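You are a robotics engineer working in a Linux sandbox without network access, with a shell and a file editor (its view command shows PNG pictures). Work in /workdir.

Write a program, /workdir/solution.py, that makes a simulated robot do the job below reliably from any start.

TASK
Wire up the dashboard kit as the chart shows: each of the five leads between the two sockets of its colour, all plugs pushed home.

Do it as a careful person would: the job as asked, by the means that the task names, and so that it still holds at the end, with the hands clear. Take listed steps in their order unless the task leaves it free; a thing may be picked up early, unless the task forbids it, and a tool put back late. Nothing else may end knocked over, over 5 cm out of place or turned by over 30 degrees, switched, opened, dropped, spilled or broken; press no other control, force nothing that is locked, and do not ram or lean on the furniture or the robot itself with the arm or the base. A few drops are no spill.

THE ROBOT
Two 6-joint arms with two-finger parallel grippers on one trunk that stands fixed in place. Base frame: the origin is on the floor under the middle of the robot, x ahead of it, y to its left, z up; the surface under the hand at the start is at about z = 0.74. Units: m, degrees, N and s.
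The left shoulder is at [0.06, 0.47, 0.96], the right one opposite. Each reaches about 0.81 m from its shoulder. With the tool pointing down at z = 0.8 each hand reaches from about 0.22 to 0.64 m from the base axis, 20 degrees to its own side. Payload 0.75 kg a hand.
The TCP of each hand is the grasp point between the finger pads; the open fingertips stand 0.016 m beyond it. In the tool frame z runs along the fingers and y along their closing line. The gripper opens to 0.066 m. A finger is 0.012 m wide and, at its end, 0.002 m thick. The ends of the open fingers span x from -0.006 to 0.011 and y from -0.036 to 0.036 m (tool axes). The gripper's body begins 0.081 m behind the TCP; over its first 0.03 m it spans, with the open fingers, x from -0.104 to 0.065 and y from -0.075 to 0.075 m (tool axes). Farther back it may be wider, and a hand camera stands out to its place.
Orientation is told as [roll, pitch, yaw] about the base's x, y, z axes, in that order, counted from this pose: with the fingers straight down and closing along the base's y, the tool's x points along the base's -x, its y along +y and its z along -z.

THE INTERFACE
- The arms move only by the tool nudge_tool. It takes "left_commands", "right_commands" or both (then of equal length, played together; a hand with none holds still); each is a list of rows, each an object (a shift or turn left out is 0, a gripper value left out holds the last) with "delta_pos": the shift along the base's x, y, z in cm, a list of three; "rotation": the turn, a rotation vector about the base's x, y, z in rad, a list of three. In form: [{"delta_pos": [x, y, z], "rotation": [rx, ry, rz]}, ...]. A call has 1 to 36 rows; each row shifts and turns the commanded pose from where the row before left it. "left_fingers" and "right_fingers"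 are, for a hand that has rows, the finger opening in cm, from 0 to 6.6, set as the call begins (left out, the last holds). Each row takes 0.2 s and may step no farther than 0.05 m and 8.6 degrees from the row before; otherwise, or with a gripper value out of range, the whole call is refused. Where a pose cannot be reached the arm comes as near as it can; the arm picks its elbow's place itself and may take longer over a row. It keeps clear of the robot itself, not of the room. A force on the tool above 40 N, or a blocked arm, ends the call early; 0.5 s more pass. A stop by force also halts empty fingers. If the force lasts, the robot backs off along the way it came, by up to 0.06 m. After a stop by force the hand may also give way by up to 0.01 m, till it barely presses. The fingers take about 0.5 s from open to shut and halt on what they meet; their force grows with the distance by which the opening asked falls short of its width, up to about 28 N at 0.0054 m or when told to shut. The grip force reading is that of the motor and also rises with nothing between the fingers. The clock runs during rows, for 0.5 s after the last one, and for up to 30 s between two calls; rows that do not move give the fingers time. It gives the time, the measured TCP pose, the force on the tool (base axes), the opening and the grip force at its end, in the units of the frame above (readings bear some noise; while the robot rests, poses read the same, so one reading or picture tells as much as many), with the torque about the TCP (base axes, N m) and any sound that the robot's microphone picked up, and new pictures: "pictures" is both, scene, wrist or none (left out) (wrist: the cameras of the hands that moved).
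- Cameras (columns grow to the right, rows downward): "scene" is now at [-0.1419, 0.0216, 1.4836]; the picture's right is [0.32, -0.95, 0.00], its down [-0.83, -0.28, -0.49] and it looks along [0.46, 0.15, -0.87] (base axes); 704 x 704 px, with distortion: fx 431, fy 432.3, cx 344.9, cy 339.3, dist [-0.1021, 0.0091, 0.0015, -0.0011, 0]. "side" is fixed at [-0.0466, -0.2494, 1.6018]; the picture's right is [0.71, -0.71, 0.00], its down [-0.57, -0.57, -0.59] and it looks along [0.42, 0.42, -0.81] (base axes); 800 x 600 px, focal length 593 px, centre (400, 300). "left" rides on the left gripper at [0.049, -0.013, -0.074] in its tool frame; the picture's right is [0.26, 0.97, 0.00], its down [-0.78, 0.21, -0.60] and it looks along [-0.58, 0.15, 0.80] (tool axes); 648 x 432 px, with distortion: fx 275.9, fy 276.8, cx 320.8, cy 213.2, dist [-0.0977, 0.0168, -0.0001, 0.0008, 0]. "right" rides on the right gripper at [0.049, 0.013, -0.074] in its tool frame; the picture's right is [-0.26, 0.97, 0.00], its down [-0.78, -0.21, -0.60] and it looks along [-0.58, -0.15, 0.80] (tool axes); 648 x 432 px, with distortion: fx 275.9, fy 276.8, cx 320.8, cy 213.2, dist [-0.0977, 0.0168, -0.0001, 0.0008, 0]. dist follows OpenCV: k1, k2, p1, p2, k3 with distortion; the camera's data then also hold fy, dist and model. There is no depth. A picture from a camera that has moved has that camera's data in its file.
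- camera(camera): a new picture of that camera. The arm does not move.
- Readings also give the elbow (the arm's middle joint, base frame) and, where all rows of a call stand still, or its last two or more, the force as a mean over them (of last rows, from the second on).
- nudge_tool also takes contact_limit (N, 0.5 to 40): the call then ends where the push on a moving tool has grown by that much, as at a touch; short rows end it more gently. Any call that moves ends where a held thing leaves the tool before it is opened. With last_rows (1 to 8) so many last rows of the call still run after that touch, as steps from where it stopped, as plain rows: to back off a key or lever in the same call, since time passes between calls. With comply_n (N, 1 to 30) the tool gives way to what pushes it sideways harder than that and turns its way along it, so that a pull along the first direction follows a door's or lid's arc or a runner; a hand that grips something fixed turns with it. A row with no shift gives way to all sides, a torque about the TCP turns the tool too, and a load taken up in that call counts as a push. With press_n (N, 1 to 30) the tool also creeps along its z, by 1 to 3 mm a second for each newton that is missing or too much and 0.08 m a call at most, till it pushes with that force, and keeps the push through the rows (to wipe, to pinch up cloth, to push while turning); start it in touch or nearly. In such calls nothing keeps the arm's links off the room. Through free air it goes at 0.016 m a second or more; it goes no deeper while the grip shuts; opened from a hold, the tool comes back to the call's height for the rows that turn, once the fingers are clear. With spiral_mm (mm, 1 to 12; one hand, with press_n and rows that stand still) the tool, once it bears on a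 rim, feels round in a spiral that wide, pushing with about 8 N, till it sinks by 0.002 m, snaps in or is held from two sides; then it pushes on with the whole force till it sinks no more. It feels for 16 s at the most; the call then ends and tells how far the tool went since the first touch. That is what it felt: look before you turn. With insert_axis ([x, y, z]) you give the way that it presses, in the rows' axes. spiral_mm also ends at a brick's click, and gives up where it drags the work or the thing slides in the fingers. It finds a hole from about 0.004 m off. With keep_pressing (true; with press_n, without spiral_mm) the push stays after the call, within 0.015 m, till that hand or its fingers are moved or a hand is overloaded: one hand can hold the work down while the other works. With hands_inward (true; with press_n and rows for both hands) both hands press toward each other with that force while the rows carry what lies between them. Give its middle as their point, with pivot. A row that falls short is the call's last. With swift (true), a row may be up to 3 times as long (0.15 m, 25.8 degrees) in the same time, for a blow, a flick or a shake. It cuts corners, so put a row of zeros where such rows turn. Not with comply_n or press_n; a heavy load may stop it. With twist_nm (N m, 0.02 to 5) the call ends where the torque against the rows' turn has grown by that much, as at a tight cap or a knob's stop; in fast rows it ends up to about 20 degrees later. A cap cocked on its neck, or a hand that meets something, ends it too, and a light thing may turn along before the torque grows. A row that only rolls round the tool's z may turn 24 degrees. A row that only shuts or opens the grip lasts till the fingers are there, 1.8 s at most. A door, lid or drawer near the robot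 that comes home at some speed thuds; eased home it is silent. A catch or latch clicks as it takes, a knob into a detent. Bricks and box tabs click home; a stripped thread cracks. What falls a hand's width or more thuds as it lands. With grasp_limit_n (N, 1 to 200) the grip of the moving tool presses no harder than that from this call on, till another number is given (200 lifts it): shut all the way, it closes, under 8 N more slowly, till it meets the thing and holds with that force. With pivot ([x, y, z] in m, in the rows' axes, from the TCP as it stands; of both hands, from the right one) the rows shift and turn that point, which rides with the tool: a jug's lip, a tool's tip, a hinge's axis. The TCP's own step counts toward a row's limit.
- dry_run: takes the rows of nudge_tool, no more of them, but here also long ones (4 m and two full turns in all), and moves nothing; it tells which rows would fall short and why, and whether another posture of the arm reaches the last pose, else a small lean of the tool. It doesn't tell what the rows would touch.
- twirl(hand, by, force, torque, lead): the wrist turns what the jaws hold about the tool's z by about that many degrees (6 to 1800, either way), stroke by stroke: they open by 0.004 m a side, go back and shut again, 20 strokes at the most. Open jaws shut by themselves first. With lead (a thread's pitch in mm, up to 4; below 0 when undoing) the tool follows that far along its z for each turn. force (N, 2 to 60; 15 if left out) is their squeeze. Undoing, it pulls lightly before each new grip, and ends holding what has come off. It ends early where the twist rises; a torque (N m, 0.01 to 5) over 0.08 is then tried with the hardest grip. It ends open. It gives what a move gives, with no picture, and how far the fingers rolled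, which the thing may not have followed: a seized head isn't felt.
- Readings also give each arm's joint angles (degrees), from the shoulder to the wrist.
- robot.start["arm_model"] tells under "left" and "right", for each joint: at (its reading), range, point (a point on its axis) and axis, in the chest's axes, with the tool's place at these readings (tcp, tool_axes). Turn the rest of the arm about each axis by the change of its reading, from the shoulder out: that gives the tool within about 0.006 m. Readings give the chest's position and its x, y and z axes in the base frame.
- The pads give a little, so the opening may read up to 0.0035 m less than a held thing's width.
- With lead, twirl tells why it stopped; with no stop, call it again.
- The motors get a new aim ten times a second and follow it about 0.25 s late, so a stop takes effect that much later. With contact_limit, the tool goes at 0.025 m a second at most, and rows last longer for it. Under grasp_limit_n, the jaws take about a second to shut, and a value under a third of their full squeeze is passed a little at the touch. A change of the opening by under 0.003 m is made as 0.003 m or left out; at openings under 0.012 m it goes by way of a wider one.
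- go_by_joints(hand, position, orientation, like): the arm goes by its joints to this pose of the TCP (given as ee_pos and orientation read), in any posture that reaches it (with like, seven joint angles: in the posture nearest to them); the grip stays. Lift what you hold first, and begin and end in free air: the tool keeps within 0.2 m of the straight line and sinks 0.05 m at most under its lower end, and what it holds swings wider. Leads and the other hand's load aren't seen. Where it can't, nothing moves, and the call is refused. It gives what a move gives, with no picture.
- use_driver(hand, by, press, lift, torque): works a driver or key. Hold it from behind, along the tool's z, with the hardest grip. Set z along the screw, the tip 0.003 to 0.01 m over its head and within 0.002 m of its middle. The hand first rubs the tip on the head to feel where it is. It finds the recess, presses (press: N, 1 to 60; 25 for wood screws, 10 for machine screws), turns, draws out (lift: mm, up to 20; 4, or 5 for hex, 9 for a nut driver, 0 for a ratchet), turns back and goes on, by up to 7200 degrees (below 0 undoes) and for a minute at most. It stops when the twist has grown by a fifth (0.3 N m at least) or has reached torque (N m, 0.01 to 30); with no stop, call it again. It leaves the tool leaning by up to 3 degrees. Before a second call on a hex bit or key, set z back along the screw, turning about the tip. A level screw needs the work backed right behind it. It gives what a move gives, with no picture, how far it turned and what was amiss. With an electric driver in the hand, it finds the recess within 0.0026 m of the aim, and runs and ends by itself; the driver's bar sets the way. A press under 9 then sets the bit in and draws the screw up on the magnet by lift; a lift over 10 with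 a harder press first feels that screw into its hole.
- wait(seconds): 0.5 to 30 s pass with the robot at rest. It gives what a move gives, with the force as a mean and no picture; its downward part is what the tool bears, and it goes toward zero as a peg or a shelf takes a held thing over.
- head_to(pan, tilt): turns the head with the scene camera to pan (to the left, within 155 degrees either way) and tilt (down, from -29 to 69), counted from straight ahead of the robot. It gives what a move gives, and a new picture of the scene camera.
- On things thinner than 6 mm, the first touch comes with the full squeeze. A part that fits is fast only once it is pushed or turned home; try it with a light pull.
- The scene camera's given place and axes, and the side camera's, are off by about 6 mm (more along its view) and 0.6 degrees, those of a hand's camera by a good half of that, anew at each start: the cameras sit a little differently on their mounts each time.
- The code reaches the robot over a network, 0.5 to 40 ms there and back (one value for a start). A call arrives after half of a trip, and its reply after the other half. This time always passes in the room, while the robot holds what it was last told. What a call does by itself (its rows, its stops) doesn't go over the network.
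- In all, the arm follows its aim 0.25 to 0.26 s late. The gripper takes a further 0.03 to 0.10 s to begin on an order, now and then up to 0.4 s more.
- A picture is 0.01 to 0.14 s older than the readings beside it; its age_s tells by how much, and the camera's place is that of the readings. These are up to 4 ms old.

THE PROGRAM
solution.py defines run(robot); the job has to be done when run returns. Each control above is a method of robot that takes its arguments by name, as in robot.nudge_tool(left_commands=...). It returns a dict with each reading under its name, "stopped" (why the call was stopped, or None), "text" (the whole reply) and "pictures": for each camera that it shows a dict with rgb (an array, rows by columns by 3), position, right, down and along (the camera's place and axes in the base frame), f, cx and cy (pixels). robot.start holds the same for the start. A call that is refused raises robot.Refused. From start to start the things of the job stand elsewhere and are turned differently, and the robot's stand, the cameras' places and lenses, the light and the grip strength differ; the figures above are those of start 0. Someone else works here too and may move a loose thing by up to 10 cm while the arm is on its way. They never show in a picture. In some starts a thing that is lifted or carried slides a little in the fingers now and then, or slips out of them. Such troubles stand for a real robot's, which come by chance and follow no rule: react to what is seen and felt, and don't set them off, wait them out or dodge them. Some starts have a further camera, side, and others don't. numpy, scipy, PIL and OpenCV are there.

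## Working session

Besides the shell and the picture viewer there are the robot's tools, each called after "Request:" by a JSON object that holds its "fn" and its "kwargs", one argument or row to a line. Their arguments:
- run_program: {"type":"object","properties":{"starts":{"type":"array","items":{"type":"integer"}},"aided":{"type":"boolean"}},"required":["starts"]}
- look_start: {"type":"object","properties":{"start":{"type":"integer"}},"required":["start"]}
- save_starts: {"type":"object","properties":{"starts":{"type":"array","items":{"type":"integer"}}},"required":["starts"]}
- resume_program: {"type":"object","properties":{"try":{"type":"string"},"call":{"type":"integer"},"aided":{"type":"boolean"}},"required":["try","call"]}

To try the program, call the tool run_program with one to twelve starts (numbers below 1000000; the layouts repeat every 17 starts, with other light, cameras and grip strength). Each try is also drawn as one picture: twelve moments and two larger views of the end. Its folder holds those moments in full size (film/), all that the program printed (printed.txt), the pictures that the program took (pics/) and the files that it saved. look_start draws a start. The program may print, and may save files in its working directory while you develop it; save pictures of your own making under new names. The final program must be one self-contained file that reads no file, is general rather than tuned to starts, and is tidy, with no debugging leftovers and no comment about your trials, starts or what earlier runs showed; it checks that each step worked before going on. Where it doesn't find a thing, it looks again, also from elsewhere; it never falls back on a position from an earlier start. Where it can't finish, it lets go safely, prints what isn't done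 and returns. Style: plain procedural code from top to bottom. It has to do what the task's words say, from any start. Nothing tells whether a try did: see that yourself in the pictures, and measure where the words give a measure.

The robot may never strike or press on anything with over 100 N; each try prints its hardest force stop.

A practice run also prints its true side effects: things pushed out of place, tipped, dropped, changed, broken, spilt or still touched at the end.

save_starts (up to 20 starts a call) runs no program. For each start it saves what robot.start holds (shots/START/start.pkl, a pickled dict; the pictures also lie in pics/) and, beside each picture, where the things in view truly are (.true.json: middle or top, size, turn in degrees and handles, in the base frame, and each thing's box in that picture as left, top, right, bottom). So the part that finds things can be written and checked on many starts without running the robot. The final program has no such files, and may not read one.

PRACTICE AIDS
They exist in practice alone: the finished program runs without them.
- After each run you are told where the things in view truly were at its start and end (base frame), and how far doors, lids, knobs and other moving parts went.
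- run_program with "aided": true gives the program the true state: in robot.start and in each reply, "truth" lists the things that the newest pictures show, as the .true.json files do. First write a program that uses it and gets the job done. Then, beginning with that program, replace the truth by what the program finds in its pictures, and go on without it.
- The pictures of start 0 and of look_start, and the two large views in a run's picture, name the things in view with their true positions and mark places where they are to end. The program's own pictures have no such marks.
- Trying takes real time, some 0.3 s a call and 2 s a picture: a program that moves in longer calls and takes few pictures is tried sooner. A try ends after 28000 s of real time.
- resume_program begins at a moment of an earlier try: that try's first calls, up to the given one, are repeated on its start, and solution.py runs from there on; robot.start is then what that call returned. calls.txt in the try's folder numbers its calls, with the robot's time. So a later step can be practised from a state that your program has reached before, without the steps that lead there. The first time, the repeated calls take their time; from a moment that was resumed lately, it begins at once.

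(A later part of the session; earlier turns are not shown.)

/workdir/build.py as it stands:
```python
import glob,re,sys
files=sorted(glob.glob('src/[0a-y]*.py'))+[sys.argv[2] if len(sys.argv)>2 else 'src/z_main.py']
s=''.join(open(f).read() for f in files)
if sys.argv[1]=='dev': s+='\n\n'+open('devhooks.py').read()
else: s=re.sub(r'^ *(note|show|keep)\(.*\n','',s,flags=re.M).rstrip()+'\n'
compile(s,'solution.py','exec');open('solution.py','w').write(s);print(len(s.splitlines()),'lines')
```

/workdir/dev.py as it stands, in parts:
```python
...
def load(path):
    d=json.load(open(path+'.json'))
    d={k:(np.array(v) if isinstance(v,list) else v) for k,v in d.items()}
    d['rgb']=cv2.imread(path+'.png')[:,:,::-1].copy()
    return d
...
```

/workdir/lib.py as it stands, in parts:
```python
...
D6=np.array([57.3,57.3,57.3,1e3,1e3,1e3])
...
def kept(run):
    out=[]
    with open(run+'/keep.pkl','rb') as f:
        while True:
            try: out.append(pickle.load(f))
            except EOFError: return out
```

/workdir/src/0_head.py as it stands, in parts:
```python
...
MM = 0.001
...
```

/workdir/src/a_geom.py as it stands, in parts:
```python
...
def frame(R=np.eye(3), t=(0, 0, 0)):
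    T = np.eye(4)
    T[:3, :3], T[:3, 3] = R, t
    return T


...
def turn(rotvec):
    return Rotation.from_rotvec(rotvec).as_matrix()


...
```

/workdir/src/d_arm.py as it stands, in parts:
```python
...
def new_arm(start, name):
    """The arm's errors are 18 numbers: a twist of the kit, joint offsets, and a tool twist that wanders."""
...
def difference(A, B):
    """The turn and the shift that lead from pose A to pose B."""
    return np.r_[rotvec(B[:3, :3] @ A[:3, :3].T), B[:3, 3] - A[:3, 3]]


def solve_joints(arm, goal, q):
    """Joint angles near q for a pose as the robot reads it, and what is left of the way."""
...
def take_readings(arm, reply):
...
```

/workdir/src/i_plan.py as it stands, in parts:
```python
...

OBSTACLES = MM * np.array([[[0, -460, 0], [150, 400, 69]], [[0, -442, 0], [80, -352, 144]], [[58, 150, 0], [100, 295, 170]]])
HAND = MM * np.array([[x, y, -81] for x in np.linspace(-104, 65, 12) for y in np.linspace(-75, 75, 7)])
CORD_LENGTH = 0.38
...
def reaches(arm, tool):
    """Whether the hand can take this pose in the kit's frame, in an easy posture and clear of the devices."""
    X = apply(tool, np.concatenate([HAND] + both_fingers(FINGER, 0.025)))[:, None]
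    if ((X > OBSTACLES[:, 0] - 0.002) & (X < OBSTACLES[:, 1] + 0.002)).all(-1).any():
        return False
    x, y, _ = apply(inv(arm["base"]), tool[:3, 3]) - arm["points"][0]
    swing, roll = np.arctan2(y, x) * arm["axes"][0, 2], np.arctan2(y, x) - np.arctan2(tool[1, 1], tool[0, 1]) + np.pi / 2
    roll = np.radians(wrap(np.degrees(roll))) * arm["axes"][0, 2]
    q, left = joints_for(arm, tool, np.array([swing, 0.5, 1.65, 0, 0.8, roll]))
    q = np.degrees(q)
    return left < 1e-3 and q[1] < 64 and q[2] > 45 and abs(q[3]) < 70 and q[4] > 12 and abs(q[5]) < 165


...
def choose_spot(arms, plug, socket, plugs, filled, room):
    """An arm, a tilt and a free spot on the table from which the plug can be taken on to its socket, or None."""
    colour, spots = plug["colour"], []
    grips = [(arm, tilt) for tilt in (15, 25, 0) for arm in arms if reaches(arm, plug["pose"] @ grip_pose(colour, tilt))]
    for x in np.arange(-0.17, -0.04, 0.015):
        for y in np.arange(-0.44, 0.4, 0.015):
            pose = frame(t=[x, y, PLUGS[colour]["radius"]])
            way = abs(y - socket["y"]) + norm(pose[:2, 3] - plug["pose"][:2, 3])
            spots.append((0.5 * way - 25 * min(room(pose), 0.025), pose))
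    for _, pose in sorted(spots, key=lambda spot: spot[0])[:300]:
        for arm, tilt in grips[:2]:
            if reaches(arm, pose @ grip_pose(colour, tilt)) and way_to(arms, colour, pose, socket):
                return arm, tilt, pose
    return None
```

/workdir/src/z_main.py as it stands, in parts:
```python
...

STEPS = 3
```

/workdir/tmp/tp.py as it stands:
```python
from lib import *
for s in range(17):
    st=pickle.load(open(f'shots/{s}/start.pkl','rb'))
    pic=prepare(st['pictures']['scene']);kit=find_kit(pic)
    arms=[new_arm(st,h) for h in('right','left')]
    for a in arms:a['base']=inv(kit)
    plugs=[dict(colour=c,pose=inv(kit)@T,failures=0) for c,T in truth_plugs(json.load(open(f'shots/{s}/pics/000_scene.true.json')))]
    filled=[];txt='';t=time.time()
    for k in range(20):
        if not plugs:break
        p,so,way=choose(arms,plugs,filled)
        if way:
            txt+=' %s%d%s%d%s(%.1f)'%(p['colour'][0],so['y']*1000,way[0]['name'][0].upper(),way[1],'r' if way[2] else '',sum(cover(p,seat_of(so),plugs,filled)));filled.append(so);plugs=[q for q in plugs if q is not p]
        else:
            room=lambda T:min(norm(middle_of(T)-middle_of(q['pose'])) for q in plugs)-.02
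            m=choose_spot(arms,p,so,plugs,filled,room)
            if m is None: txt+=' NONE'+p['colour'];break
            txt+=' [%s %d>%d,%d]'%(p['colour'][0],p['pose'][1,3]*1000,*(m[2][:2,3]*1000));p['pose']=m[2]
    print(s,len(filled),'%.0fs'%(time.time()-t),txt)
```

View /workdir/tmp/k.png

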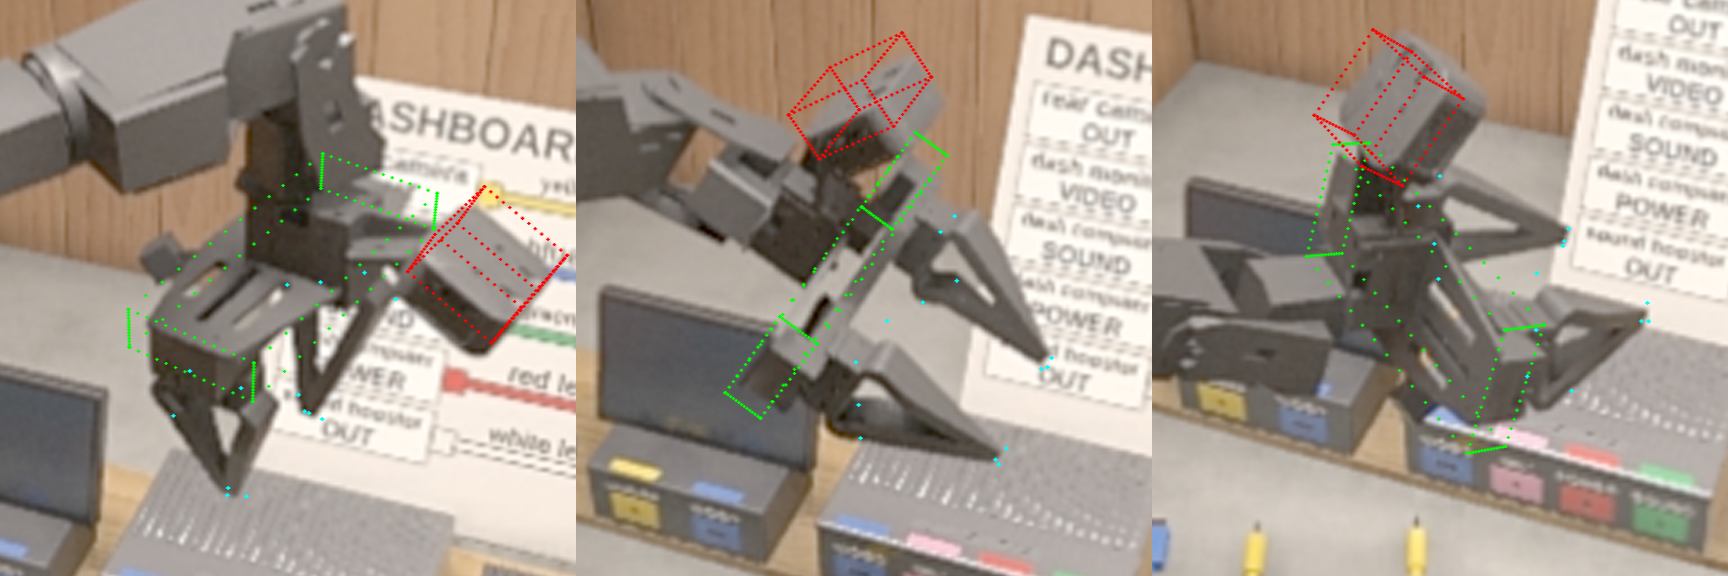

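```bash
cd /workdir && python - <<'E'
import re
s=open('src/i_plan.py').read()
s=s.replace('''HAND = MM * np.array([[x, y, -81] for x in np.linspace(-104, 65, 12) for y in np.linspace(-75, 75, 7)])''','''HAND = MM * np.array([[x, y, z] for x in (-30, 30) for y in np.linspace(-75, 75, 7) for z in (-81, -110)] +
                     [[x, y, z] for x, z in ((-107, -118), (-98, -95), (-80, -103), (-60, -112)) for y in (-22, 0, 22)])''')
s=s.replace('[[58, 150, 0]','[[62, 150, 0]').replace('abs(q[3]) < 70 and q[4] > 12','abs(q[3]) < 75 and q[4] > 11')
s=s.replace('for tilt in (15, 25, 0) for arm','for tilt in (15, 20, 25, 5, 30) for arm')
open('src/i_plan.py','w').write(s)
E
./py tmp/tp.py
```

```text
0 10 8s  y353L20(0.2) [b 342>-95,190] b193L20(0.0) y253L20(0.0) b93L15(0.0) g-232L20r(0.3) g-47L20(0.8) [r -283>-65,-184] [w -52>-125,-259] [w -152>-140,-214] w-292R20(0.0) w-397R20(0.6) [r -379>-95,-229] r0L20(0.0) r-137L20(0.0)
1 10 4s  g-47L20(0.3) w-397R20(0.0) g-232L25r(0.2) [b 355>-95,205] b193L20(0.0) y253L20(0.1) y353L20(0.0) b93L15(0.0) r0L20(0.1) [w -112>-95,-229] r-137R30r(0.0) w-292R20(0.0)
2 10 7s  b193L20(0.0) g-47L20(0.2) b93L15(0.2) g-232L20r(0.2) y253L20(0.0) y353L15(0.0) [w -98>-110,-244] w-292R20(0.1) [r -407>-80,-169] w-397R20(0.2) [r -322>-125,-139] r0L20(0.0) r-137L20(0.0)
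3 10 7s  g-47L20(0.2) [b 329>-95,190] b193L20(0.0) y253L20(0.0) y353L20(0.0) b93L15(0.0) g-232L20r(0.7) w-397R20(0.7) [r -374>-65,-199] r0L20(0.0) [w -145>-50,-229] [r -278>-95,-169] w-292R20(0.0) r-137L20(0.0)
4 10 4s  b193L20(0.0) g-47L20(0.1) g-232L20r(0.1) [w -166>-65,-214] w-292R20(0.2) [r -401>-65,-184] w-397R20(0.4) [r -315>-110,-154] r-137L20(0.0) r0L20(0.8) b93L15(0.9) y253L20(0.0) y353L15(0.0)
5 2 2s  g-47L20(0.0) w-292R20(0.1) NONEred
6 6 6s  g-47L20(0.1) g-232L20r(0.3) [b 357>-95,205] [b 257>-50,205] y253L20(0.1) y353L20(0.0) b93L15(0.0) b193L15(0.0) NONEred
7 4 2s  g-47L20(0.0) g-232L20r(0.2) w-292R20(0.1) w-397R20(0.5) NONEred
8 10 6s  g-47L20(0.0) y253L20(0.2) b93L20(0.1) y353L15(0.4) b193L20(0.0) g-232L20r(1.0) w-397R20(0.6) [r -377>-50,-169] r0L20(0.0) [w -125>-80,-229] [r -277>-50,-184] w-292R20(0.0) r-137L20(0.0)
9 10 6s  g-47L20(0.0) g-232L20r(0.3) y253L20(0.2) y353L15(0.6) b93L20(0.0) [b 379>-95,205] b193L15(0.0) [r -367>-110,-154] r0L20(0.0) w-397R20(0.0) [r -276>-80,-169] [w -112>-80,-229] w-292R20(0.0) r-137L20(0.0)
10 10 4s  g-47L20(0.0) y253L20(0.0) y353L20(0.1) b193L20(0.0) b93L20(0.0) g-232L20r(0.7) r-137R25r(0.6) w-397R20(0.0) w-292R20(0.7) [r -313>-65,-154] r0L20(0.0)
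11 10 5s  y253L20(0.0) y353L20(0.1) b193L20(0.0) b93L20(0.0) g-47L20(0.0) g-232L20r(0.1) w-397R20(0.2) [r -408>-110,-199] r0L20(0.0) [r -316>-65,-199] [w -163>-110,-244] r-137L20(0.0) w-292R20(0.0)
12 10 7s  b193L20(0.2) b93L20(0.3) y253L15(0.0) y353L15(0.0) g-47L20(0.2) [w -132>-50,-184] w-292R20(0.0) w-397R20(0.0) g-232L20r(0.0) [r -445>-80,-169] [r -347>-65,-214] r-137L20(0.0) r0L20(0.0)
13 10 6s  g-47L20(0.0) y253L20(0.3) b93L20(0.2) y353L20(0.7) b193L20(0.0) g-232L20r(0.8) w-397R20(0.6) [r -401>-80,-184] r0L20(0.0) [w -131>-95,-244] [r -303>-65,-184] r-137L20(0.0) w-292R20(0.0)
14 10 5s  g-47L20(0.0) b93L10(0.5) y253L20(0.0) y353L15(0.8) b193L20(0.0) g-232L20r(1.0) [r -373>-65,-169] w-397R20(0.0) r0L20(0.0) w-292R25(0.8) [r -279>-110,-154] r-137L20(0.0)
15 10 4s  w-397R20(0.0) [w -163>-50,-214] w-292R20(0.0) g-47L15(0.1) g-232L20r(0.0) [r -447>-50,-184] [r -347>-50,-229] r-137L25(0.0) r0L20(0.0) y353L15(0.5) [b 357>-95,205] b193L15(0.0) y253L15(0.0) b93L15(0.0)
16 10 3s  g-47L20(0.0) w-292R20(0.0) w-397R20(0.0) g-232L20r(0.0) [r -442>-50,-169] [r -344>-65,-214] r-137L20(0.0) r0L20(0.0) y353L20(0.6) b193L20(0.0) b93L10(0.9) y253L20(0.0)
```

```bash
cd /workdir && sed -i 's/^STEPS = 3/STEPS = 4/' src/z_main.py && python build.py dev
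```

```text
1072 lines
```

Request:
{"fn": "run_program", "kwargs": {
  "starts": [11,1],
  "aided": true
}}

```text
start 11: the program ran to its end; ended at 200 s after 167 calls; force stops 1, the hardest at 40 N; side effects: none; picture: runs/008_start11/film.png
truly, at the start (base frame, m): yellow patch lead middle [0.312, 0.334, 0.743]; yellow lead plug middle [0.416, 0.41, 0.746], turned -77.0 degrees; yellow lead plug middle [0.439, 0.312, 0.746], turned -77.0 degrees; blue patch lead middle [0.327, 0.595, 0.743]; blue lead plug middle [0.453, 0.61, 0.746], turned -106.0 degrees; blue lead plug middle [0.425, 0.514, 0.746], turned -106.0 degrees; green patch lead middle [0.323, 0.146, 0.743]; green lead plug middle [0.439, 0.202, 0.746], turned -87.0 degrees; green lead plug middle [0.444, 0.102, 0.746], turned -87.0 degrees; red patch lead middle [0.287, -0.114, 0.743]; red lead plug middle [0.414, -0.114, 0.746], turned -113.0 degrees; red lead plug middle [0.374, -0.206, 0.746], turned -113.0 degrees; white patch lead middle [0.278, 0.028, 0.743]; white lead plug middle [0.404, 0.034, 0.747], turned -110.0 degrees; white lead plug middle [0.369, -0.06, 0.747], turned -110.0 degrees
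truly, at the end (base frame, m): yellow patch lead middle [0.32, 0.471, 0.743]; yellow lead plug middle [0.422, 0.417, 0.746], turned -134.0 degrees; yellow lead plug middle [0.425, 0.447, 0.747], turned -86.0 degrees; blue patch lead middle [0.327, 0.595, 0.743]; blue lead plug middle [0.453, 0.61, 0.746], turned -106.0 degrees; blue lead plug middle [0.425, 0.514, 0.746], turned -106.0 degrees; green patch lead middle [0.373, 0.061, 0.757]; green lead plug middle [0.486, 0.153, 0.772], turned -90.0 degrees; green lead plug middle [0.486, -0.032, 0.772], turned -90.0 degrees; red patch lead middle [0.287, -0.114, 0.743]; red lead plug middle [0.414, -0.114, 0.746], turned -113.0 degrees; red lead plug middle [0.374, -0.206, 0.746], turned -113.0 degrees; white patch lead middle [0.278, 0.028, 0.743]; white lead plug middle [0.404, 0.034, 0.747], turned -110.0 degrees; white lead plug middle [0.369, -0.06, 0.747], turned -110.0 degrees
filled [('green', -0.047), ('green', -0.232)]

start 1: the program ran to its end; ended at 214 s after 181 calls; force stops 2, the hardest at 40 N; side effects: none; picture: runs/008_start1/film.png
truly, at the start (base frame, m): yellow patch lead middle [0.252, 0.218, 0.743]; yellow lead plug middle [0.359, 0.288, 0.746], turned -78.0 degrees; yellow lead plug middle [0.378, 0.19, 0.746], turned -79.0 degrees; blue patch lead middle [0.287, 0.446, 0.743]; blue lead plug middle [0.369, 0.543, 0.746], turned -64.0 degrees; blue lead plug middle [0.414, 0.453, 0.746], turned -64.0 degrees; green patch lead middle [0.333, 0.269, 0.744]; green lead plug middle [0.449, 0.325, 0.746], turned -88.0 degrees; green lead plug middle [0.453, 0.224, 0.746], turned -87.0 degrees; red patch lead middle [0.322, -0.044, 0.744]; red lead plug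 middle [0.426, 0.027, 0.746], turned -79.0 degrees; red lead plug middle [0.447, -0.072, 0.746], turned -76.0 degrees; white patch lead middle [0.296, 0.013, 0.743]; white lead plug middle [0.401, 0.08, 0.747], turned -81.0 degrees; white lead plug middle [0.422, -0.018, 0.747], turned -83.0 degrees
truly, at the end (base frame, m): yellow patch lead middle [0.252, 0.218, 0.743]; yellow lead plug middle [0.359, 0.288, 0.746], turned -78.0 degrees; yellow lead plug middle [0.378, 0.19, 0.746], turned -78.0 degrees; blue patch lead middle [0.287, 0.446, 0.743]; blue lead plug middle [0.369, 0.543, 0.746], turned -64.0 degrees; blue lead plug middle [0.414, 0.453, 0.746], turned -64.0 degrees; green patch lead middle [0.403, 0.052, 0.76]; green lead plug middle [0.486, 0.153, 0.772], turned -89.0 degrees; green lead plug middle [0.486, -0.032, 0.772], turned -90.0 degrees; red patch lead middle [0.324, -0.051, 0.744]; red lead plug middle [0.428, 0.026, 0.746], turned -71.0 degrees; red lead plug middle [0.447, -0.072, 0.746], turned -77.0 degrees; white patch lead middle [0.356, -0.094, 0.751]; white lead plug middle [0.398, 0.078, 0.747], turned -35.0 degrees; white lead plug middle [0.487, -0.197, 0.772], turned -90.0 degrees
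filled [('green', -0.047), ('white', -0.397), ('green', -0.232)]
```

```bash
cd /workdir && head -120 runs/008_start11/out.txt | cut -c1-220
```

```text
  3 SURVEY ['yellow -66 212 10 (1.22)', 'yellow -44 114 10 (1.20)', 'green -38 -98 0 (1.27)', 'green -42 2 0 (1.26)', 'red -105 -413 -20 (0.99)', 'red -65 -321 -20 (0.98)', 'white -121 -263 -20 (1.53)', 'white -85 -169 -
  4   go right [-150.  -396.8  120. ] err [-0.1  0.7 -0.2 -7.6 -5.1  2.6] [-4.5 -4.1  1.4]
  5   mount 0.84 [-0.3 -0.3 -0.  -3.5  2.7 -0.7]
  6   go right [ -90.  -396.8  100. ] err [ 0.3  0.1  0.2  1.3 -1.1 -1. ] [-5.3 -4.1  2.1]
  7   kit 0.80 [ 0.1  1.5 -2.5  0.7 -8.3  1.7]
  9   go left [-150.     3.2  120. ] err [ 0.8  0.3  0.3 -4.2  2.4 -4. ] [-4.4  4.2 -0.8]
 10   mount 0.84 [ 0.1  0.1 -0.2  0.2  1.3 -2.2]
 11   go left [-90.    3.2 100. ] err [ 0.3  0.3  0.  -0.1  2.7 -1.7] [-4.   3.2  0.9]
 12   kit 0.77 [ 0.6 -1.   1.5 -1.3 -0.5 -0.5]
 14 SURVEY ['yellow -66 212 10 (1.22)', 'yellow -44 114 10 (1.21)', 'green -38 -98 0 (1.27)', 'green -42 2 0 (1.27)', 'red -65 -321 -20 (0.99)', 'red -105 -413 -20 (0.98)', 'white -121 -263 -20 (1.54)', 'white -85 -169 -
 14 PLUG green [-42.   2.] -0.047 left 20 0
 15   go left [-56.3   2.   73.6] err [ 0.3 -0.  -0.3 -1.6  1.  -2.8] [-5.1  4.4 -0.1]
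 16   kit 0.77 [0.3 0.  0.4 1.6 1.8 1. ]
 16   on table 0.70 [-0.  -0.   2.7 -3.8  0.4 -0.1]
 17   go left [-60.1   1.6  38.6] err [ 0.2 -0.1 -0.2 -0.2 -1.3 -1.2] [ 1.5 -0.8  2.1]
 18   kit 0.65 [ 0.   0.2  0.1  1.2 -0.2 -0.2]
 18   on table 0.69 [ 0.  -0.2  0.  -0.3  0.1  0.3]
 19   go left [-60.4   1.7  34.6] err [ 0.1 -0.1  0.4  1.5  1.8 -0.1] [ 0.5 -2.1  2.8]
 20   go left [-60.4   1.7  34.6] err [-0.   0.3 -0.5 -2.5 -2.3 -0.8] [ 1.7 -2.5 -3.2]
 21   go left [-60.4   1.7  34.6] err [ 0.1 -0.1  0.4  2.7  1.5  1.2] [-0.6  1.8 -3.5]
 22   go left [-60.4   1.7  34.6] err [-0.1 -0.2 -0.1 -0.5 -1.1 -0.6] [ 4.2 -3.9 -3.2]
 23   go left [-60.4   1.7  18.6] err [-0.2 -0.3  0.1  0.7  1.3  0.9] [-10.1   4.9  10.6]
 24   go left [-60.4   1.7  18.6] err [0.3 0.2 0.  1.  0.9 1.1] [-4.   7.3  8.6]
 25   go left [-60.4   1.7  18.6] err [ 0.2 -0.  -0.   1.2  0.6  1. ] [-0.1  1.6 16.4]
 26   go left [-60.4   1.7  18.6] err [ 0.  -0.4 -0.   0.9  0.5  1. ] [ 0.   2.1 18. ]
 27   kit 0.55 [0.2 0.3 0.3 2.3 0.7 0.1]
 27   on table 0.58 [ 0.  -0.   0.2  1.3  0.1  0.7]
 28   closed 0.0106 [ 0.  -0.3  0.   1.2  0.   1.4]
 29   held 0.61 [-0.1  0.  -0.2 -0.3  0.2  0.5]
 30   go left [-51.9 -47.3  49.9] err [-0.2  0.7 -0.7 -4.8 -2.1 -5. ] [-0.2 -0.2  3.1]
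 31   kit 0.67 [ 0.1  0.1 -0.2 -1.9 -0.6  0.2]
 31   held 0.55 [ 0.  -1.7 -0.2  0.2 -0.1  0.8]
 31  try [0. 0.]
 32   run_up err [-0.3  0.4  0.2 -0.8  2.3 -1.2] [-0.1 -0.5 -1.1  0.8  0.5 -0.5]
 33   kit 0.73 [-0.  -0.2 -0.  -0.3 -0.6 -0.6]
 33   held 0.54 [ 0.   0.3 -0.1 -0.  -0.1 -0.1]
 33   lined [-5.1  1.5 -2. ] [-0.3  0.4  0.1]
 34   run_up err [ 0.1  0.3  0.2  0.7  0.8 -0.8] [ 0.  -0.7 -0.8  0.5  0.2 -0.3]
 35   kit 0.74 [ 0.1 -0.1 -0.  -0.5  0.1  0. ]
 35   held 0.53 [ 0.  -0.1  0.   0.  -0.   0.1]
 35   lined [-3.8  1.  -0.8] [0.2 0.1 0.2]
 36   run_up err [ 0.   0.1  0.  -0.1 -0.3 -0.5] [-0.  -0.7 -0.8  0.5  0.2 -0.3]
 37   kit 0.74 [-0.  -0.   0.   0.2  0.1 -0. ]
 37   held 0.51 [ 0. -0. -0.  0. -0.  0.]
 37   lined [-3.8 -0.2 -0.5] [ 0. -0.  0.]
 38   run_up err [ 0.   0.2  0.2 -0.2  0.1 -0.4] [ 0.  -0.8 -0.7  0.4  0.  -0.3]
 39   kit 0.75 [-0.  -0.  -0.   0.1 -0.  -0. ]
 39   held 0.52 [ 0.  0. -0. -0. -0. -0.]
 39   lined [-4.3  0.1 -0.6] [0.  0.2 0.2]
 40   run_up err [-0.1 -0.1 -0.1  0.7 -0.7 -0.3] [ 0.  -0.9 -0.5  0.4  0.1 -0.2]
 41   kit 0.75 [-0.  -0.   0.   0.1 -0.  -0.1]
 41   held 0.49 [ 0.  -0.1 -0.   0.1 -0.   0.1]
 41   lined [-3.1 -0.8 -0.2] [-0.1 -0.2 -0.1]
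 42   push 0.0 [-1.  -1.1  0.4] [-5.7  5.9  1.2] 0.0104
 43   push 0.0 [ 1.  -0.2  0.4] [-5.9  4.8  1.5] 0.0104
 44   push 0.0 [ 2.6 -0.6  0.1] [-6.5  5.   3. ] 0.0104
 45   push 0.0 [ 3.9 -0.2  0.3] [-8.9  5.1  3.5] 0.0104
 46   push 0.0 [ 5.1 -0.3  0. ] [-9.6  6.7  4.7] 0.0104
 47   push 0.0 [ 5.6 -0.3  0. ] [-11.3   7.4   5.5] 0.0104
 48   kit 0.77 [-0.  -0.  -0.1 -0.2 -0.1  0.4]
 48   held 0.47 [-0.1 -0.4  0.1 -0.2  0.   0.3]
 48    seen [ 5.2 -0.4  0.8] [ 0.  -0.4  0.2]
 49   push 4.0 [ 7.5 -0.3  1. ] [-10.6   7.    2.7] 0.0104
 50   push 4.0 [ 8.  -0.1  0.7] [-11.2   6.5   3.4] 0.0104
 51   kit 0.76 [-0.  -0.   0.  -0.1 -0.2  0.2]
 51   held 0.54 [-0.   0.4  0.  -0.1 -0.1  0. ]
 51    seen [ 7.9 -0.3  0.7] [0.1 0.5 0.1]
 52   push 8.0 [ 8.5 -0.5  0.9] [-12.5   3.5   4.6] 0.0104
 53   kit 0.76 [ 0.  -0.  -0.   0.1  0.2 -0.1]
 53   held 0.51 [ 0.   0.   0.  -0.2 -0.   0.2]
 53    seen [ 8.4 -0.4  0.9] [0.  0.4 0.2]
 54   push 12.0 [ 9.3 -0.2  1. ] [-16.2   4.9   5.3] 0.0104
 55   push 12.0 [ 9.5 -0.2  1. ] [-17.5   6.    4.8] 0.0104
 56   kit 0.75 [-0.  -0.   0.  -0.1 -0.1 -0.1]
 56   held 0.51 [ 0.   0.2  0.  -0.3 -0.   0.2]
 56    seen [ 9.1 -0.4  1. ] [0.  0.5 0.1]
 57   push 16.0 [10.  -0.4  0.8] [-19.7   5.9   4.5] 0.0104
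 58   push 16.0 [11.1 -0.1  1. ] [-17.1   3.5   2.5] 0.0104
 59 TEXT heard: snap
 59   push 16.0 [12.9 -0.5  0.9] [-18.2   6.2   2.5] 0.0104
 60   push 16.0 [13.9 -0.1  1. ] [-23.4   8.2   2.4] 0.0104
 61   push 16.0 [13.9 -0.2  0.9] [-24.3   9.5   4.6] 0.0104
 62   kit 0.75 [-0.1 -0.  -0.  -0.1 -0.2  0. ]
 62   held 0.53 [ 0.1  0.2  0.1 -0.2 -0.   0. ]
 62    seen [13.5 -0.4  0.9] [0.1 0.4 0.2]
 63   push 20.0 [13.7 -0.3  0.8] [-27.3   6.8   3.1] 0.0106
 64   kit 0.76 [ 0.1  0.  -0.  -0.1 -0.   0. ]
 64   held 0.50 [ 0.1 -0.3  0.1 -0.1  0.   0.1]
 64    seen [13.5 -0.4  1. ] [0.1 0.2 0.4]
 65   push 24.0 [13.6 -0.8  0.4] [-27.7   7.2   5.7] 0.0106
 66   kit 0.76 [ 0.  -0.   0.   0.2  0.4  0.3]
 66   held 0.52 [ 0.  -0.7  0.  -0.2  0.   0.2]
 66    seen [13.5 -0.4  1.1] [ 0.3 -0.5  0.3]
 69   go left [-16.8 -47.4  96.7] err [-0.1  0.4 -0.6 -1.5 -3.7 -1.6] [ 1.4 -0.9 -3.6]
 69 RESULT True
 71 SURVEY ['yellow -66 212 10 (1.22)', 'yellow -44 114 10 (1.22)', 'green -38 -98 10 (1.28)', 'red -65 -321 -20 (0.99)', 'red -105 -413 -20 (0.98)', 'white -121 -263 -20 (1.55)', 'white -85 -169 -20 (1.45)', 'blue -56 3
 71 PLUG green [-38.2 -97.6] -0.232 left 20 -15
 72   go left [ -52.3 -100.1   73.6] err [ 0.  -0.5  0.1 -0.7 -0.6  1.7] [-4.6  5.5  1.4]
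 73   kit 0.71 [ 0.4 -0.2  0.  -0.1  0.5 -1.3]
 73   on table 0.72 [ 0.   0.1  0.5 -1.7  0.7 -0. ]
 74   go left [-54.1 -99.8  38.6] err [-0.2 -0.3  0.4  2.4  1.6  1.1] [ 0.  -2.5  2.2]
 75   go left [-54.1 -99.8  38.6] err [-0.1  0.2 -0.3 -1.9 -2.3 -0.2] [-4.5  5.9  1. ]
 76   go left [-54.1 -99.8  38.6] err [ 0.  -0.1  0.6  2.4  1.9  0.2] [ 4.8 -6.2 -3. ]
 77   go left [-54.1 -99.8  38.6] err [ 0.1 -0.1 -0.5 -1.9 -2.4  0.2] [ 1.4 -2.8 -2.1]
 78   kit 0.50 [-0.1  0.1 -0.   0.7 -0.2 -0.1]
 78   on table 0.66 [ 0.  -0.3 -0.2 -0.5 -0.   0.3]
 79   go left [-54.6 -99.9  34.6] err [ 0.1 -0.1  0.2  2.5  1.2  0.8] [ 0.7 -1.9  2.2]
 80   go left [-54.6 -99.9  34.6] err [ 0.1 -0.1 -0.1 -1.4 -0.  -1.4] [ 2.8 -3.2 -2.6]
 81   go left [-54.6 -99.9  34.6] err [0.1 0.1 0.  2.3 1.  1.1] [-0.2  0.8 -3.3]
 82   go left [-54.6 -99.9  34.6] err [-0.1 -0.3 -0.2 -1.5 -2.9  0.5] [ 5.2 -6.1 -1.7]
 83   go left [-54.6 -99.9  18.6] err [-0.  -0.3  0.1  2.6  2.8  1.2] [-0.9 -1.1  6.2]
 84   go left [-54.6 -99.9  18.6] err [ 0.2 -0.1  0.2  2.6  2.6  1.3] [-5.1  9.2  6. ]
 85   go left [-54.6 -99.9  18.6] err [-0.1 -0.1  0.7  2.5  1.6  1.2] [-4.6  9.9  6.1]
 86   go left [-54.6 -99.9  18.6] err [-0.  -0.2 -0.2  2.3  0.2  1.1] [ 5.5 -2.3 10.1]
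 87   kit 0.37 [0.1 0.1 0.  0.5 0.2 0.2]
 87   on table 0.55 [ 0.  -0.1  0.1 -0.2  0.   0.7]
 88   closed 0.0106 [0.  0.  0.  1.7 0.  1.6]
 89   held 0.52 [-0.1 -0.8 -0.2 -0.3  0.3  0.9]
 90   go left [ -51.1 -228.8   49.6] err [ 0.1  0.1  0.1 -1.8 -0.5 -2.9] [ 1.4 -2.1  1.3]
 91   kit 0.76 [-0.  -0.2 -0.2  0.7  0.2 -1.5]
```

```bash
cd /workdir && tail -n +121 runs/008_start11/out.txt | grep -v -E 'run_up|  kit 0\.[5-9]|held 0\.[4-9]' | cut -c1-170
```

```text
 91  try [0. 0.]
 93   lined [-4.3 -0.7 -1.5] [-0.1  0.7 -0.5]
 95   lined [-4.7 -0.   0.7] [0.2 0.1 0.2]
 97   lined [-4.2  0.3 -0.1] [-0.3  0.1 -0. ]
 98   push 0.0 [-2.5 -1.  -0.5] [-8.3 10.7  0.8] 0.0106
 99   push 0.0 [-0.4 -0.6 -0.1] [-8.2  9.7  1.9] 0.0106
100   push 0.0 [ 1.5 -0.3 -0.2] [-7.6 10.7  1.8] 0.0106
101   push 0.0 [ 1.6 -0.4 -0.3] [-10.4  11.5   2.8] 0.0106
102    seen [ 1.5 -0.5 -0.3] [0.2 0.8 0.1]
103   push 4.0 [ 1.6 -0.6 -0.4] [-9.6  5.9  6.4] 0.0106
104    seen [ 1.5 -0.5 -0.5] [0.2 1.1 0.2]
105   push 8.0 [6.4 0.1 0.4] [-4.7  0.   0.7] 0.0106
106   push 8.0 [ 8.9 -0.   0.3] [-17.2  13.6   2.4] 0.0106
107   push 8.0 [10.2  0.   0.2] [-20.2  17.2   5.1] 0.0106
108   push 8.0 [10.2  0.   0.2] [-20.7  16.4   3.3] 0.0106
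109    seen [ 9.9 -0.3  0.8] [0.6 0.1 0.2]
110 TEXT heard: snap
110   push 12.0 [13.7 -0.2  0.9] [-20.5  13.2   2.3] 0.0106
111   push 12.0 [14.1 -0.3  0.5] [-16.7   7.2   6.3] 0.0106
112    seen [13.6 -0.3  0.7] [ 0.6  0.4 -0. ]
113   push 16.0 [13.7 -0.2  0.1] [-29.9  19.8   5.3] 0.0106
114    seen [13.7 -0.3  0.8] [ 0.8 -0.5  0.1]
115   push 20.0 [13.7 -0.3  0.5] [-32.7  18.1   4.5] 0.0106
116    seen [13.6 -0.2  1. ] [ 0.7 -0.6  0.2]
117 STOP stopped in row 3 (left hand): the force on the tool passed its limit at 40 N (the readings are from after the stop); the commanded pose is now the measured one
120   go left [ -16.  -229.9   96.2] err [-1.   0.1 -0.3 -1.2 -4.6  7. ] [ 0.3  1.1 -4.5]
120 RESULT True
122 SURVEY ['yellow -66 212 10 (1.22)', 'yellow -44 114 10 (1.21)', 'red -65 -321 -20 (0.99)', 'red -105 -413 -20 (0.99)', 'white -121 -263 -20 (1.58)', 'white -85 -169 -
122 PLUG yellow [-44.2 114.4] 0.253 left 20 0
123   go left [-58.3 111.9  73.6] err [-1.1 -0.5 -1.1 -2.4 -1.5 14.6] [-3.8  1.4  1.2]
124   on table 0.70 [ 0.  -0.   3.2 -2.6  1.1  0.3]
125   go left [-60.9 111.7  38.6] err [-0.3 -0.2 -0.7  0.4 -1.6  3.3] [-3.   2.4  3.1]
126   go left [-60.9 111.7  38.6] err [ 0.4 -0.2  0.1 -0.3 -0.1  1.2] [-3.3  3.   1.3]
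127   kit 0.27 [ 0. -0.  0. -0.  0.  0.]
127   on table 0.70 [ 0.  -0.1 -0.2 -0.9 -0.2  0.5]
128   go left [-61.7 111.3  34.6] err [ 0.1 -0.  -0.3 -0.9  3.  -0.3] [ 1.  -1.3  2.2]
129   go left [-61.7 111.3  34.6] err [-0.2  0.3  0.3 -0.8 -1.5 -1.2] [-5.7  2.2  1. ]
130   go left [-61.7 111.3  34.6] err [ 0.1 -0.  -0.2  1.5  1.3  0. ] [ 4.1 -3.8 -3.5]
131   go left [-61.7 111.3  34.6] err [ 0.  -0.3 -0.6  0.3 -3.8  0.8] [ 3.2 -2.9 -4.2]
132   go left [-61.7 111.3  18.6] err [-0.  -0.  -0.2 -0.1  2.1  0.8] [-0.2 -0.8  3.9]
133   go left [-61.7 111.3  18.6] err [0.2 0.2 0.1 0.1 1.7 0.8] [-7.8  6.1  7.8]
134   go left [-61.7 111.3  18.6] err [ 0.2  0.2 -0.1  0.5  1.1  0.8] [-9.6  7.  10.1]
135   go left [-61.7 111.3  18.6] err [-0.  -0.1 -0.1  0.7  0.5  0.6] [-1.7  4.3 16.4]
136   kit 0.05 [ 0. -0. -0.  0. -0.  0.]
136   on table 0.66 [ 0.  -0.3 -0.1 -0.7 -0.2  0.6]
137   closed 0.0106 [ 0.  -0.4  0.   1.   0.   0.6]
139   go left [-52.1 252.9  49.3] err [-1.2  1.3  0.7 -2.1  0.2  0.8] [-0.4 -0.6  2.3]
140  try [0. 0.]
142   lined [-2.5 -5.7 -1. ] [-1.4 -0.3 -0.3]
144   lined [-3.6 -3.8  0.8] [-0.7  0.  -0.5]
146   lined [-4.8 -5.7 -0.7] [-0.9  0.  -0.5]
148   lined [-4.5 -4.1 -0.9] [-0.9  0.3 -0.5]
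150   lined [-4.3 -3.   0.2] [-1.   0.3 -0.4]
151   go left [-60.8 250.4  46. ] err [-0.7 -0.1 -0.9  1.8 -6.1  3.9] [ 6.  -0.4 -3.8]
152   go left [-72.7 253.1  33.2] err [-1.2  0.2 -0.1 -1.3 -0.7  2.1] [1.6 0.2 3.1]
153   go left [-72.7 253.1  19.2] err [-1.6 -0.2 -1.3 -0.1 -7.7  0.5] [-4.9  0.6  6. ]
154   go left [-72.7 253.1  19.2] err [-1.7 -0.2 -1.2  0.3 -6.5  0.5] [-2.9 -2.3  5.8]
155   go left [-72.7 253.1  19.2] err [-1.7 -0.2 -0.9  0.4 -6.2  0.5] [-3.   0.5  7.6]
156   go left [-72.7 253.1  19.2] err [-1.7 -0.2 -0.9  0.5 -6.3  0.5] [-3.5  2.2  7.5]
158   go left [-77.3 245.5  69.7] err [-0.5  0.8 -0.6 -1.  -3.4 -1.9] [ 3.2 -0.4 -4.9]
158 RESULT False
160 SURVEY ['yellow -54 252 10 (1.15)', 'yellow -67 207 -50 (0.85)', 'red -65 -321 -20 (0.99)', 'red -105 -413 -20 (0.97)', 'white -121 -263 -20 (1.58)', 'white -85 -169 
160 PLUG yellow [-67.  207.3] 0.253 left 20 0
161   go left [-76.2 218.2  73.6] err [ 0.2  1.9  0.3  0.8  2.9 -1.9] [-5.1 -0.4  1.9]
162   on table 0.68 [-0.  -0.   5.8  0.   1.7  0. ]
163   go left [-76.  218.4  38.6] err [-0.4  2.1 -0.7 -7.3 -0.9  0.1] [2.  0.6 2. ]
164   go left [-76.  218.4  38.6] err [-0.7  2.2 -0.8 -7.9 -3.6 -1.8] [1.3 1.3 2.6]
165   go left [-76.  218.4  38.6] err [-1.   1.5 -0.3 -5.7 -2.5  0.5] [ 4.7 -0.3 -4.4]
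166   go left [-76.  218.4  38.6] err [-0.8  1.5 -0.7 -5.9 -5.4  0.1] [-4.3  0.9  2.9]
166 RESULT False
```

```bash
cd /workdir && cat > tmp/an2.py <<'E'
from lib import *
def track(run,start,hand):
    st=pickle.load(open(f'shots/{start%17}/start.pkl','rb'));arm=new_arm(st,hand);out=[]
    for name,n,k in kept(run):
        if name=='call' and k['call']=='nudge_tool' and hand+'_commands' in k['args']:
            c=arm['command']
            for row in k['args'][hand+'_commands']:
                c=frame(turn(row.get('rotation',[0,0,0]))@c[:3,:3],c[:3,3]+np.array(row['delta_pos'])/100)
            q0=arm['q'];take_readings(arm,k['reply']);arm['command']=arm['read'] if k['reply']['stopped'] else c
            out.append((n,np.degrees(arm['q']),np.degrees(arm['q']-q0),np.degrees(solve_joints(arm,c,arm['q'])[0]-arm['q']),difference(arm['read'],c)*D6,arm['force']))
    return out
if __name__=='__main__':
    np.set_printoptions(precision=1)
    for n,q,dq,lag,d,f in track(sys.argv[1],int(sys.argv[2]),sys.argv[3]):
        if int(sys.argv[4])<=n<=int(sys.argv[5]): print(n,q.round().astype(int),'dq',dq,'lag',lag,'cart',d)
E
./py tmp/an2.py runs/008_start11 11 left 123 170;./py tmp/an2.py runs/008_start11 11 left 15 41
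```

```text
123 [ 28  16 119 -22  29  54] dq [ 46.9  33.7  -5.6 -27.6 -35.6  74.7] lag [ 0.3  2.8 -0.9 -2.7 -0.7  3. ] cart [  1.    0.2   0.4   3.3  -0.4 -14.2]
125 [ 29  24 119 -30  24  66] dq [ 0.7  7.6 -0.4 -7.6 -4.2 11.7] lag [ 0.2  2.6 -0.7 -2.6 -0.5  3.2] cart [  0.8   0.4   0.6   0.9   0.8 -14.4]
126 [ 29  24 119 -31  25  68] dq [ 0.3  0.4 -0.1 -1.5  0.5  2.1] lag [-0.1  2.6 -0.7 -1.6 -0.3  1.7] cart [  1.    0.9   0.3  -0.    2.6 -14.9]
128 [ 29  25 120 -31  23  68] dq [-0.5  0.5  0.7 -0.4 -1.5 -0.3] lag [-0.3  2.8 -0.4 -1.4 -0.4  1.5] cart [  1.1   1.4   0.3  -2.7   4.8 -17.5]
129 [ 29  25 119 -30  24  67] dq [ 0.5  0.4 -0.8  1.1  0.6 -0.1] lag [ 0.1  2.5 -0.9 -1.7  0.   2.3] cart [  0.9   0.8   0.7   0.3   1.4 -13.6]
130 [ 29  25 119 -31  24  67] dq [-0.4 -0.1  0.1 -0.7 -0.2 -0.3] lag [-0.2  0.3  0.1 -2.2 -0.6  2.6] cart [-0.  -0.8  0.6  2.7  1.7 -1.2]
131 [ 30  25 119 -32  24  68] dq [ 0.8 -0.1 -0.  -0.6 -0.   1. ] lag [-0.2  0.4  0.1 -1.6 -0.6  1.6] cart [ 0.  -0.5  0.2  1.8  1.5 -1.9]
132 [ 29  27 119 -34  22  71] dq [-0.8  2.3  0.5 -2.7 -2.4  2.7] lag [-0.3  2.9 -0.4 -1.7 -0.4  2.2] cart [  1.    1.4   0.8  -3.    5.5 -17.7]
133 [ 29  28 119 -34  22  71] dq [ 0.1  0.1 -0.4  0.5  0.7 -0.2] lag [ 0.4  2.9 -1.2 -2.2 -0.1  2.7] cart [  0.9   0.7   0.3   0.2  -0.9 -15.4]
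134 [ 29  28 119 -34  22  70] dq [ 0.   0.1 -0.1  0.1 -0.  -0.3] lag [ 0.4  2.9 -1.  -2.3 -1.1  3. ] cart [  0.1   0.3   0.2   1.1  -3.1 -15.2]
135 [ 29  28 119 -35  22  71] dq [ 0.1 -0.   0.2 -0.8 -0.5  1. ] lag [ 0.3  2.9 -0.4 -1.5 -0.6  2.1] cart [  0.8   1.4   0.2  -5.1   0.9 -18.2]
137 [ 29  28 119 -35  21  72] dq [ 0.3  0.   0.1 -0.6 -0.5  0.7] lag [-0.   2.9 -0.4 -0.9 -0.1  1.4] cart [  1.1   1.8   0.5  -5.1   3.8 -18.2]
139 [  3  18 127   2  15   1] dq [-26.7  -9.4   8.1  36.8  -6.  -71.4] lag [ 0.2  3.   0.1 -6.1 -2.3  5.9] cart [  1.4   0.6   0.2  -2.    3.8 -17.6]
141 [  3  22 122   2  17   0] dq [ 0.3  3.9 -5.5  0.   1.8 -0.7] lag [ 0.1  2.5 -0.9 -6.  -0.8  6.1] cart [  1.5   0.7   0.8   1.7   5.  -13.5]
143 [  3  22 122   0  18   1] dq [-0.1 -0.3 -0.1 -1.3  0.8  0.6] lag [ 0.1  2.7 -0.8 -5.  -1.1  5.2] cart [  1.3   0.7   0.8   1.7   4.3 -14.4]
145 [  3  22 122   1  17   1] dq [ 0.2  0.1  0.3  0.3 -0.5 -0. ] lag [-0.2  2.6 -1.1 -5.1 -0.7  4.8] cart [  1.4   0.8   0.6   2.4   6.2 -13.6]
147 [  3  22 122   1  17   0] dq [-0.3  0.1 -0.1  0.2  0.2 -0.3] lag [-0.2  2.5 -1.  -5.1 -0.7  5. ] cart [  1.4   0.7   0.7   2.4   6.1 -13.1]
149 [  2  22 122   2  18  -1] dq [-0.3 -0.1 -0.1  0.8  0.4 -0.9] lag [ 0.1  2.6 -0.8 -6.  -1.2  6.1] cart [  1.6   0.4   0.8   2.3   5.3 -13.6]
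151 [  3  18 128   4  15  -3] dq [ 0.7 -4.   6.4  2.7 -2.5 -2.5] lag [ 0.1  0.8  0.4 -5.4 -2.5  5.4] cart [ 1.2 -1.2  0.5  2.3  3.8 -4.5]
152 [  2  19 132   2  11  -1] dq [-0.8  0.9  3.5 -1.9 -4.4  2. ] lag [ 0.3  3.4  0.1 -9.6 -2.6  9.8] cart [  1.4   0.8   0.5  -3.7   3.5 -19.3]
153 [  3  22 132   6   7  -5] dq [ 0.9  3.1 -0.1  3.7 -3.4 -3.8] lag [  0.5   3.4  -0.8 -14.9  -2.2  15.2] cart [  1.4   0.3   0.4   1.9   2.3 -16.5]
154 [  3  22 132   7   7  -6] dq [-0.3  0.  -0.1  1.2  0.1 -1.4] lag [  0.    3.4  -0.8 -16.1  -1.3  16.6] cart [  1.7   1.3   1.2  -1.7   6.5 -18. ]
155 [  3  22 132   7   7  -5] dq [ 0.   0.  -0.  -0.8 -0.   1.1] lag [  0.7   3.4  -0.8 -15.3  -1.3  15.5] cart [  1.7   1.3   0.2  -2.    2.2 -18. ]
156 [  3  22 132   6   7  -5] dq [ 0.   0.  -0.  -0.1  0.   0.1] lag [  0.6   3.4  -0.7 -15.2  -1.3  15.4] cart [  1.7   1.3   0.2  -2.1   2.3 -18. ]
157 [  3  22 132   7   8  -6] dq [ 0.1 -0.   0.   1.   0.  -1. ] lag [  0.5   3.4  -0.7 -16.2  -1.3  16.5] cart [  1.8   1.3   0.5  -2.    3.5 -18. ]
158 [  3  12 132   6  17  -4] dq [ 0.3 -9.4  0.2 -1.7  9.9  1.7] lag [ 0.4  0.8  0.5 -4.4 -2.2  4.5] cart [ 1.2 -0.9  0.3  1.3  2.3 -4.6]
159 [-18 -17 125   6  64 -21] dq [-21.9 -29.9  -6.5  -0.2  46.6 -16.2] lag [-0.3 -0.4  1.5 -2.  -2.3  0.4] cart [ 2.2 -0.5  0.3 -2.5  7.7 -5.6]
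161 [  0  15 126  30  31 -76] dq [ 18.1  32.8   0.4  24.3 -33.  -55. ] lag [ 0.8  2.2  0.8  0.3 -4.7 -0.6] cart [  1.8  -1.3   0.3   2.7   1.8 -15.2]
163 [  1  19 129  36  23 -77] dq [ 1.2  4.2  3.3  6.1 -7.8 -1.5] lag [ 0.9  2.6  1.3  1.8 -5.1 -1.6] cart [  2.1  -0.5   0.6  -4.2   2.6 -18.9]
164 [  1  20 129  37  23 -78] dq [ 0.3  0.4  0.1  1.2 -0.2 -1. ] lag [ 0.8  2.4  1.3  2.4 -4.9 -2.2] cart [  1.9  -0.6   0.7  -3.7   3.  -17.7]
165 [  1  19 129  38  23 -79] dq [-0.3 -0.3  0.1  0.9 -0.3 -0.6] lag [ 0.4  0.5  1.2  2.2 -4.6 -2.3] cart [ 1.9 -2.4  0.9  3.   5.1 -5.4]
166 [  1  20 129  38  23 -78] dq [ 0.6  0.1 -0.  -0.3 -0.2  0.4] lag [ 0.5  2.8  0.3  2.7 -4.3 -2.9] cart [  1.7  -0.9   0.4   1.7   3.4 -16.7]
167 [-19 -17 125   6  65 -21] dq [-20.2 -36.8  -4.3 -32.3  42.1  56.9] lag [-0.  -0.7  2.  -2.1 -2.9  1.2] cart [ 2.3 -0.8  0.8 -2.6  6.6 -6.7]
15 [ 40  27 105 -21  35  55] dq [ 58.6  44.4 -23.3 -24.9 -26.2  74.6] lag [ 0.1  0.8 -1.6  0.6  0.7 -0.6] cart [-0.1  0.1 -0.1  3.8 -5.   0.5]
17 [ 41  32 105 -25  31  63] dq [ 1.   4.6  0.3 -4.  -3.7  7.9] lag [-0.1  0.5 -0.3  0.9 -0.2 -0.9] cart [-0.2  0.4 -0.2 -0.  -1.4 -3. ]
19 [ 41  32 105 -26  31  64] dq [-0.3  0.1  0.6 -0.8 -0.8  1.1] lag [-0.4  0.5 -0.3  1.  -0.4 -1.1] cart [-0.3  0.5  0.   1.3  0.6 -3.3]
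20 [ 41  32 106 -25  30  63] dq [ 0.5 -0.   0.2  0.7 -0.3 -0.8] lag [-0.2 -1.6 -0.4  1.1 -0.2 -1.1] cart [-1.7 -1.1 -0.1  5.5 -5.7 14.6]
21 [ 41  32 105 -26  31  63] dq [-0.6  0.  -0.5 -0.4  0.5  0.4] lag [-0.4 -1.7 -0.8  0.6 -0.  -0.5] cart [-1.7 -1.6  0.3  9.2 -4.8 16.9]
22 [ 41  32 106 -26  30  64] dq [ 0.4 -0.   0.5 -0.3 -0.8  0.4] lag [-0.  -1.7 -0.1  0.9 -0.3 -0.9] cart [-1.5 -1.1 -0.3  3.7 -5.4 13.6]
23 [ 41  34 106 -28  28  66] dq [-0.3  2.   0.2 -2.1 -2.   2.4] lag [-0.4  0.8 -1.3  1.4  0.  -1.4] cart [-0.5  0.2  0.2  5.1 -2.5 -1.7]
24 [ 41  34 105 -27  29  65] dq [ 0.   0.2 -0.7  1.   1.  -1.2] lag [ 0.3  0.8 -0.7  1.5  0.1 -1.3] cart [-0.2  0.8 -0.3 -1.9 -4.  -4.4]
25 [ 41  34 105 -28  29  65] dq [ 0.   0.   0.1 -0.4 -0.2  0.4] lag [ 0.2  0.8  0.4  1.  -0.8 -0.6] cart [-0.2  0.9 -0.2 -5.4 -1.2 -8. ]
26 [ 41  34 106 -28  28  66] dq [ 0.1 -0.1  0.4 -0.9 -0.5  1. ] lag [ 0.1  0.9 -0.   1.9 -0.6 -1.4] cart [-0.3  1.2 -0.2 -4.8 -2.  -7.9]
28 [ 41  34 106 -29  28  66] dq [ 0.2 -0.   0.1 -0.1 -0.5  0.2] lag [-0.1  1.  -0.1  2.  -0.1 -1.6] cart [ 0.   1.4  0.2 -4.   0.6 -8.1]
30 [ 46  35  97 -22  36  60] dq [ 4.1  1.  -9.1  6.5  7.9 -6.6] lag [-0.1  0.4 -0.3  0.7 -0.  -0.3] cart [-0.2  0.4  0.3  0.  -0.7 -2.4]
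32 [ 42  38  91 -18  39  54] dq [-3.1  2.7 -5.8  3.9  3.  -5.5] lag [-0.3  0.7 -1.6  0.9  0.9 -0.7] cart [-0.3  0.3  0.5  4.9 -2.1  1.1]
34 [ 43  38  90 -18  39  54] dq [ 0.1  0.3 -0.8 -0.4  0.8  0.2] lag [-0.2  0.4 -1.2  0.8  0.5 -0.5] cart [-0.5  0.1  0.4  4.  -2.3  1.7]
36 [ 43  38  90 -18  39  54] dq [ 0.1 -0.  -0.   0.2 -0.1 -0.2] lag [-0.3  0.3 -1.2  0.8  0.5 -0.6] cart [-0.5  0.1  0.4  4.3 -1.8  2. ]
38 [ 43  38  90 -18  39  54] dq [-0.  -0.  -0.   0.2  0.2 -0. ] lag [-0.3  0.3 -1.1  0.6  0.3 -0.6] cart [-0.5 -0.1  0.2  4.5 -1.9  2.3]
40 [ 43  38  90 -18  39  54] dq [ 0.   0.   0.  -0.2 -0.4 -0.1] lag [-0.3  0.2 -1.   0.7  0.5 -0.5] cart [-0.4  0.1  0.4  3.8 -1.2  2.4]
```

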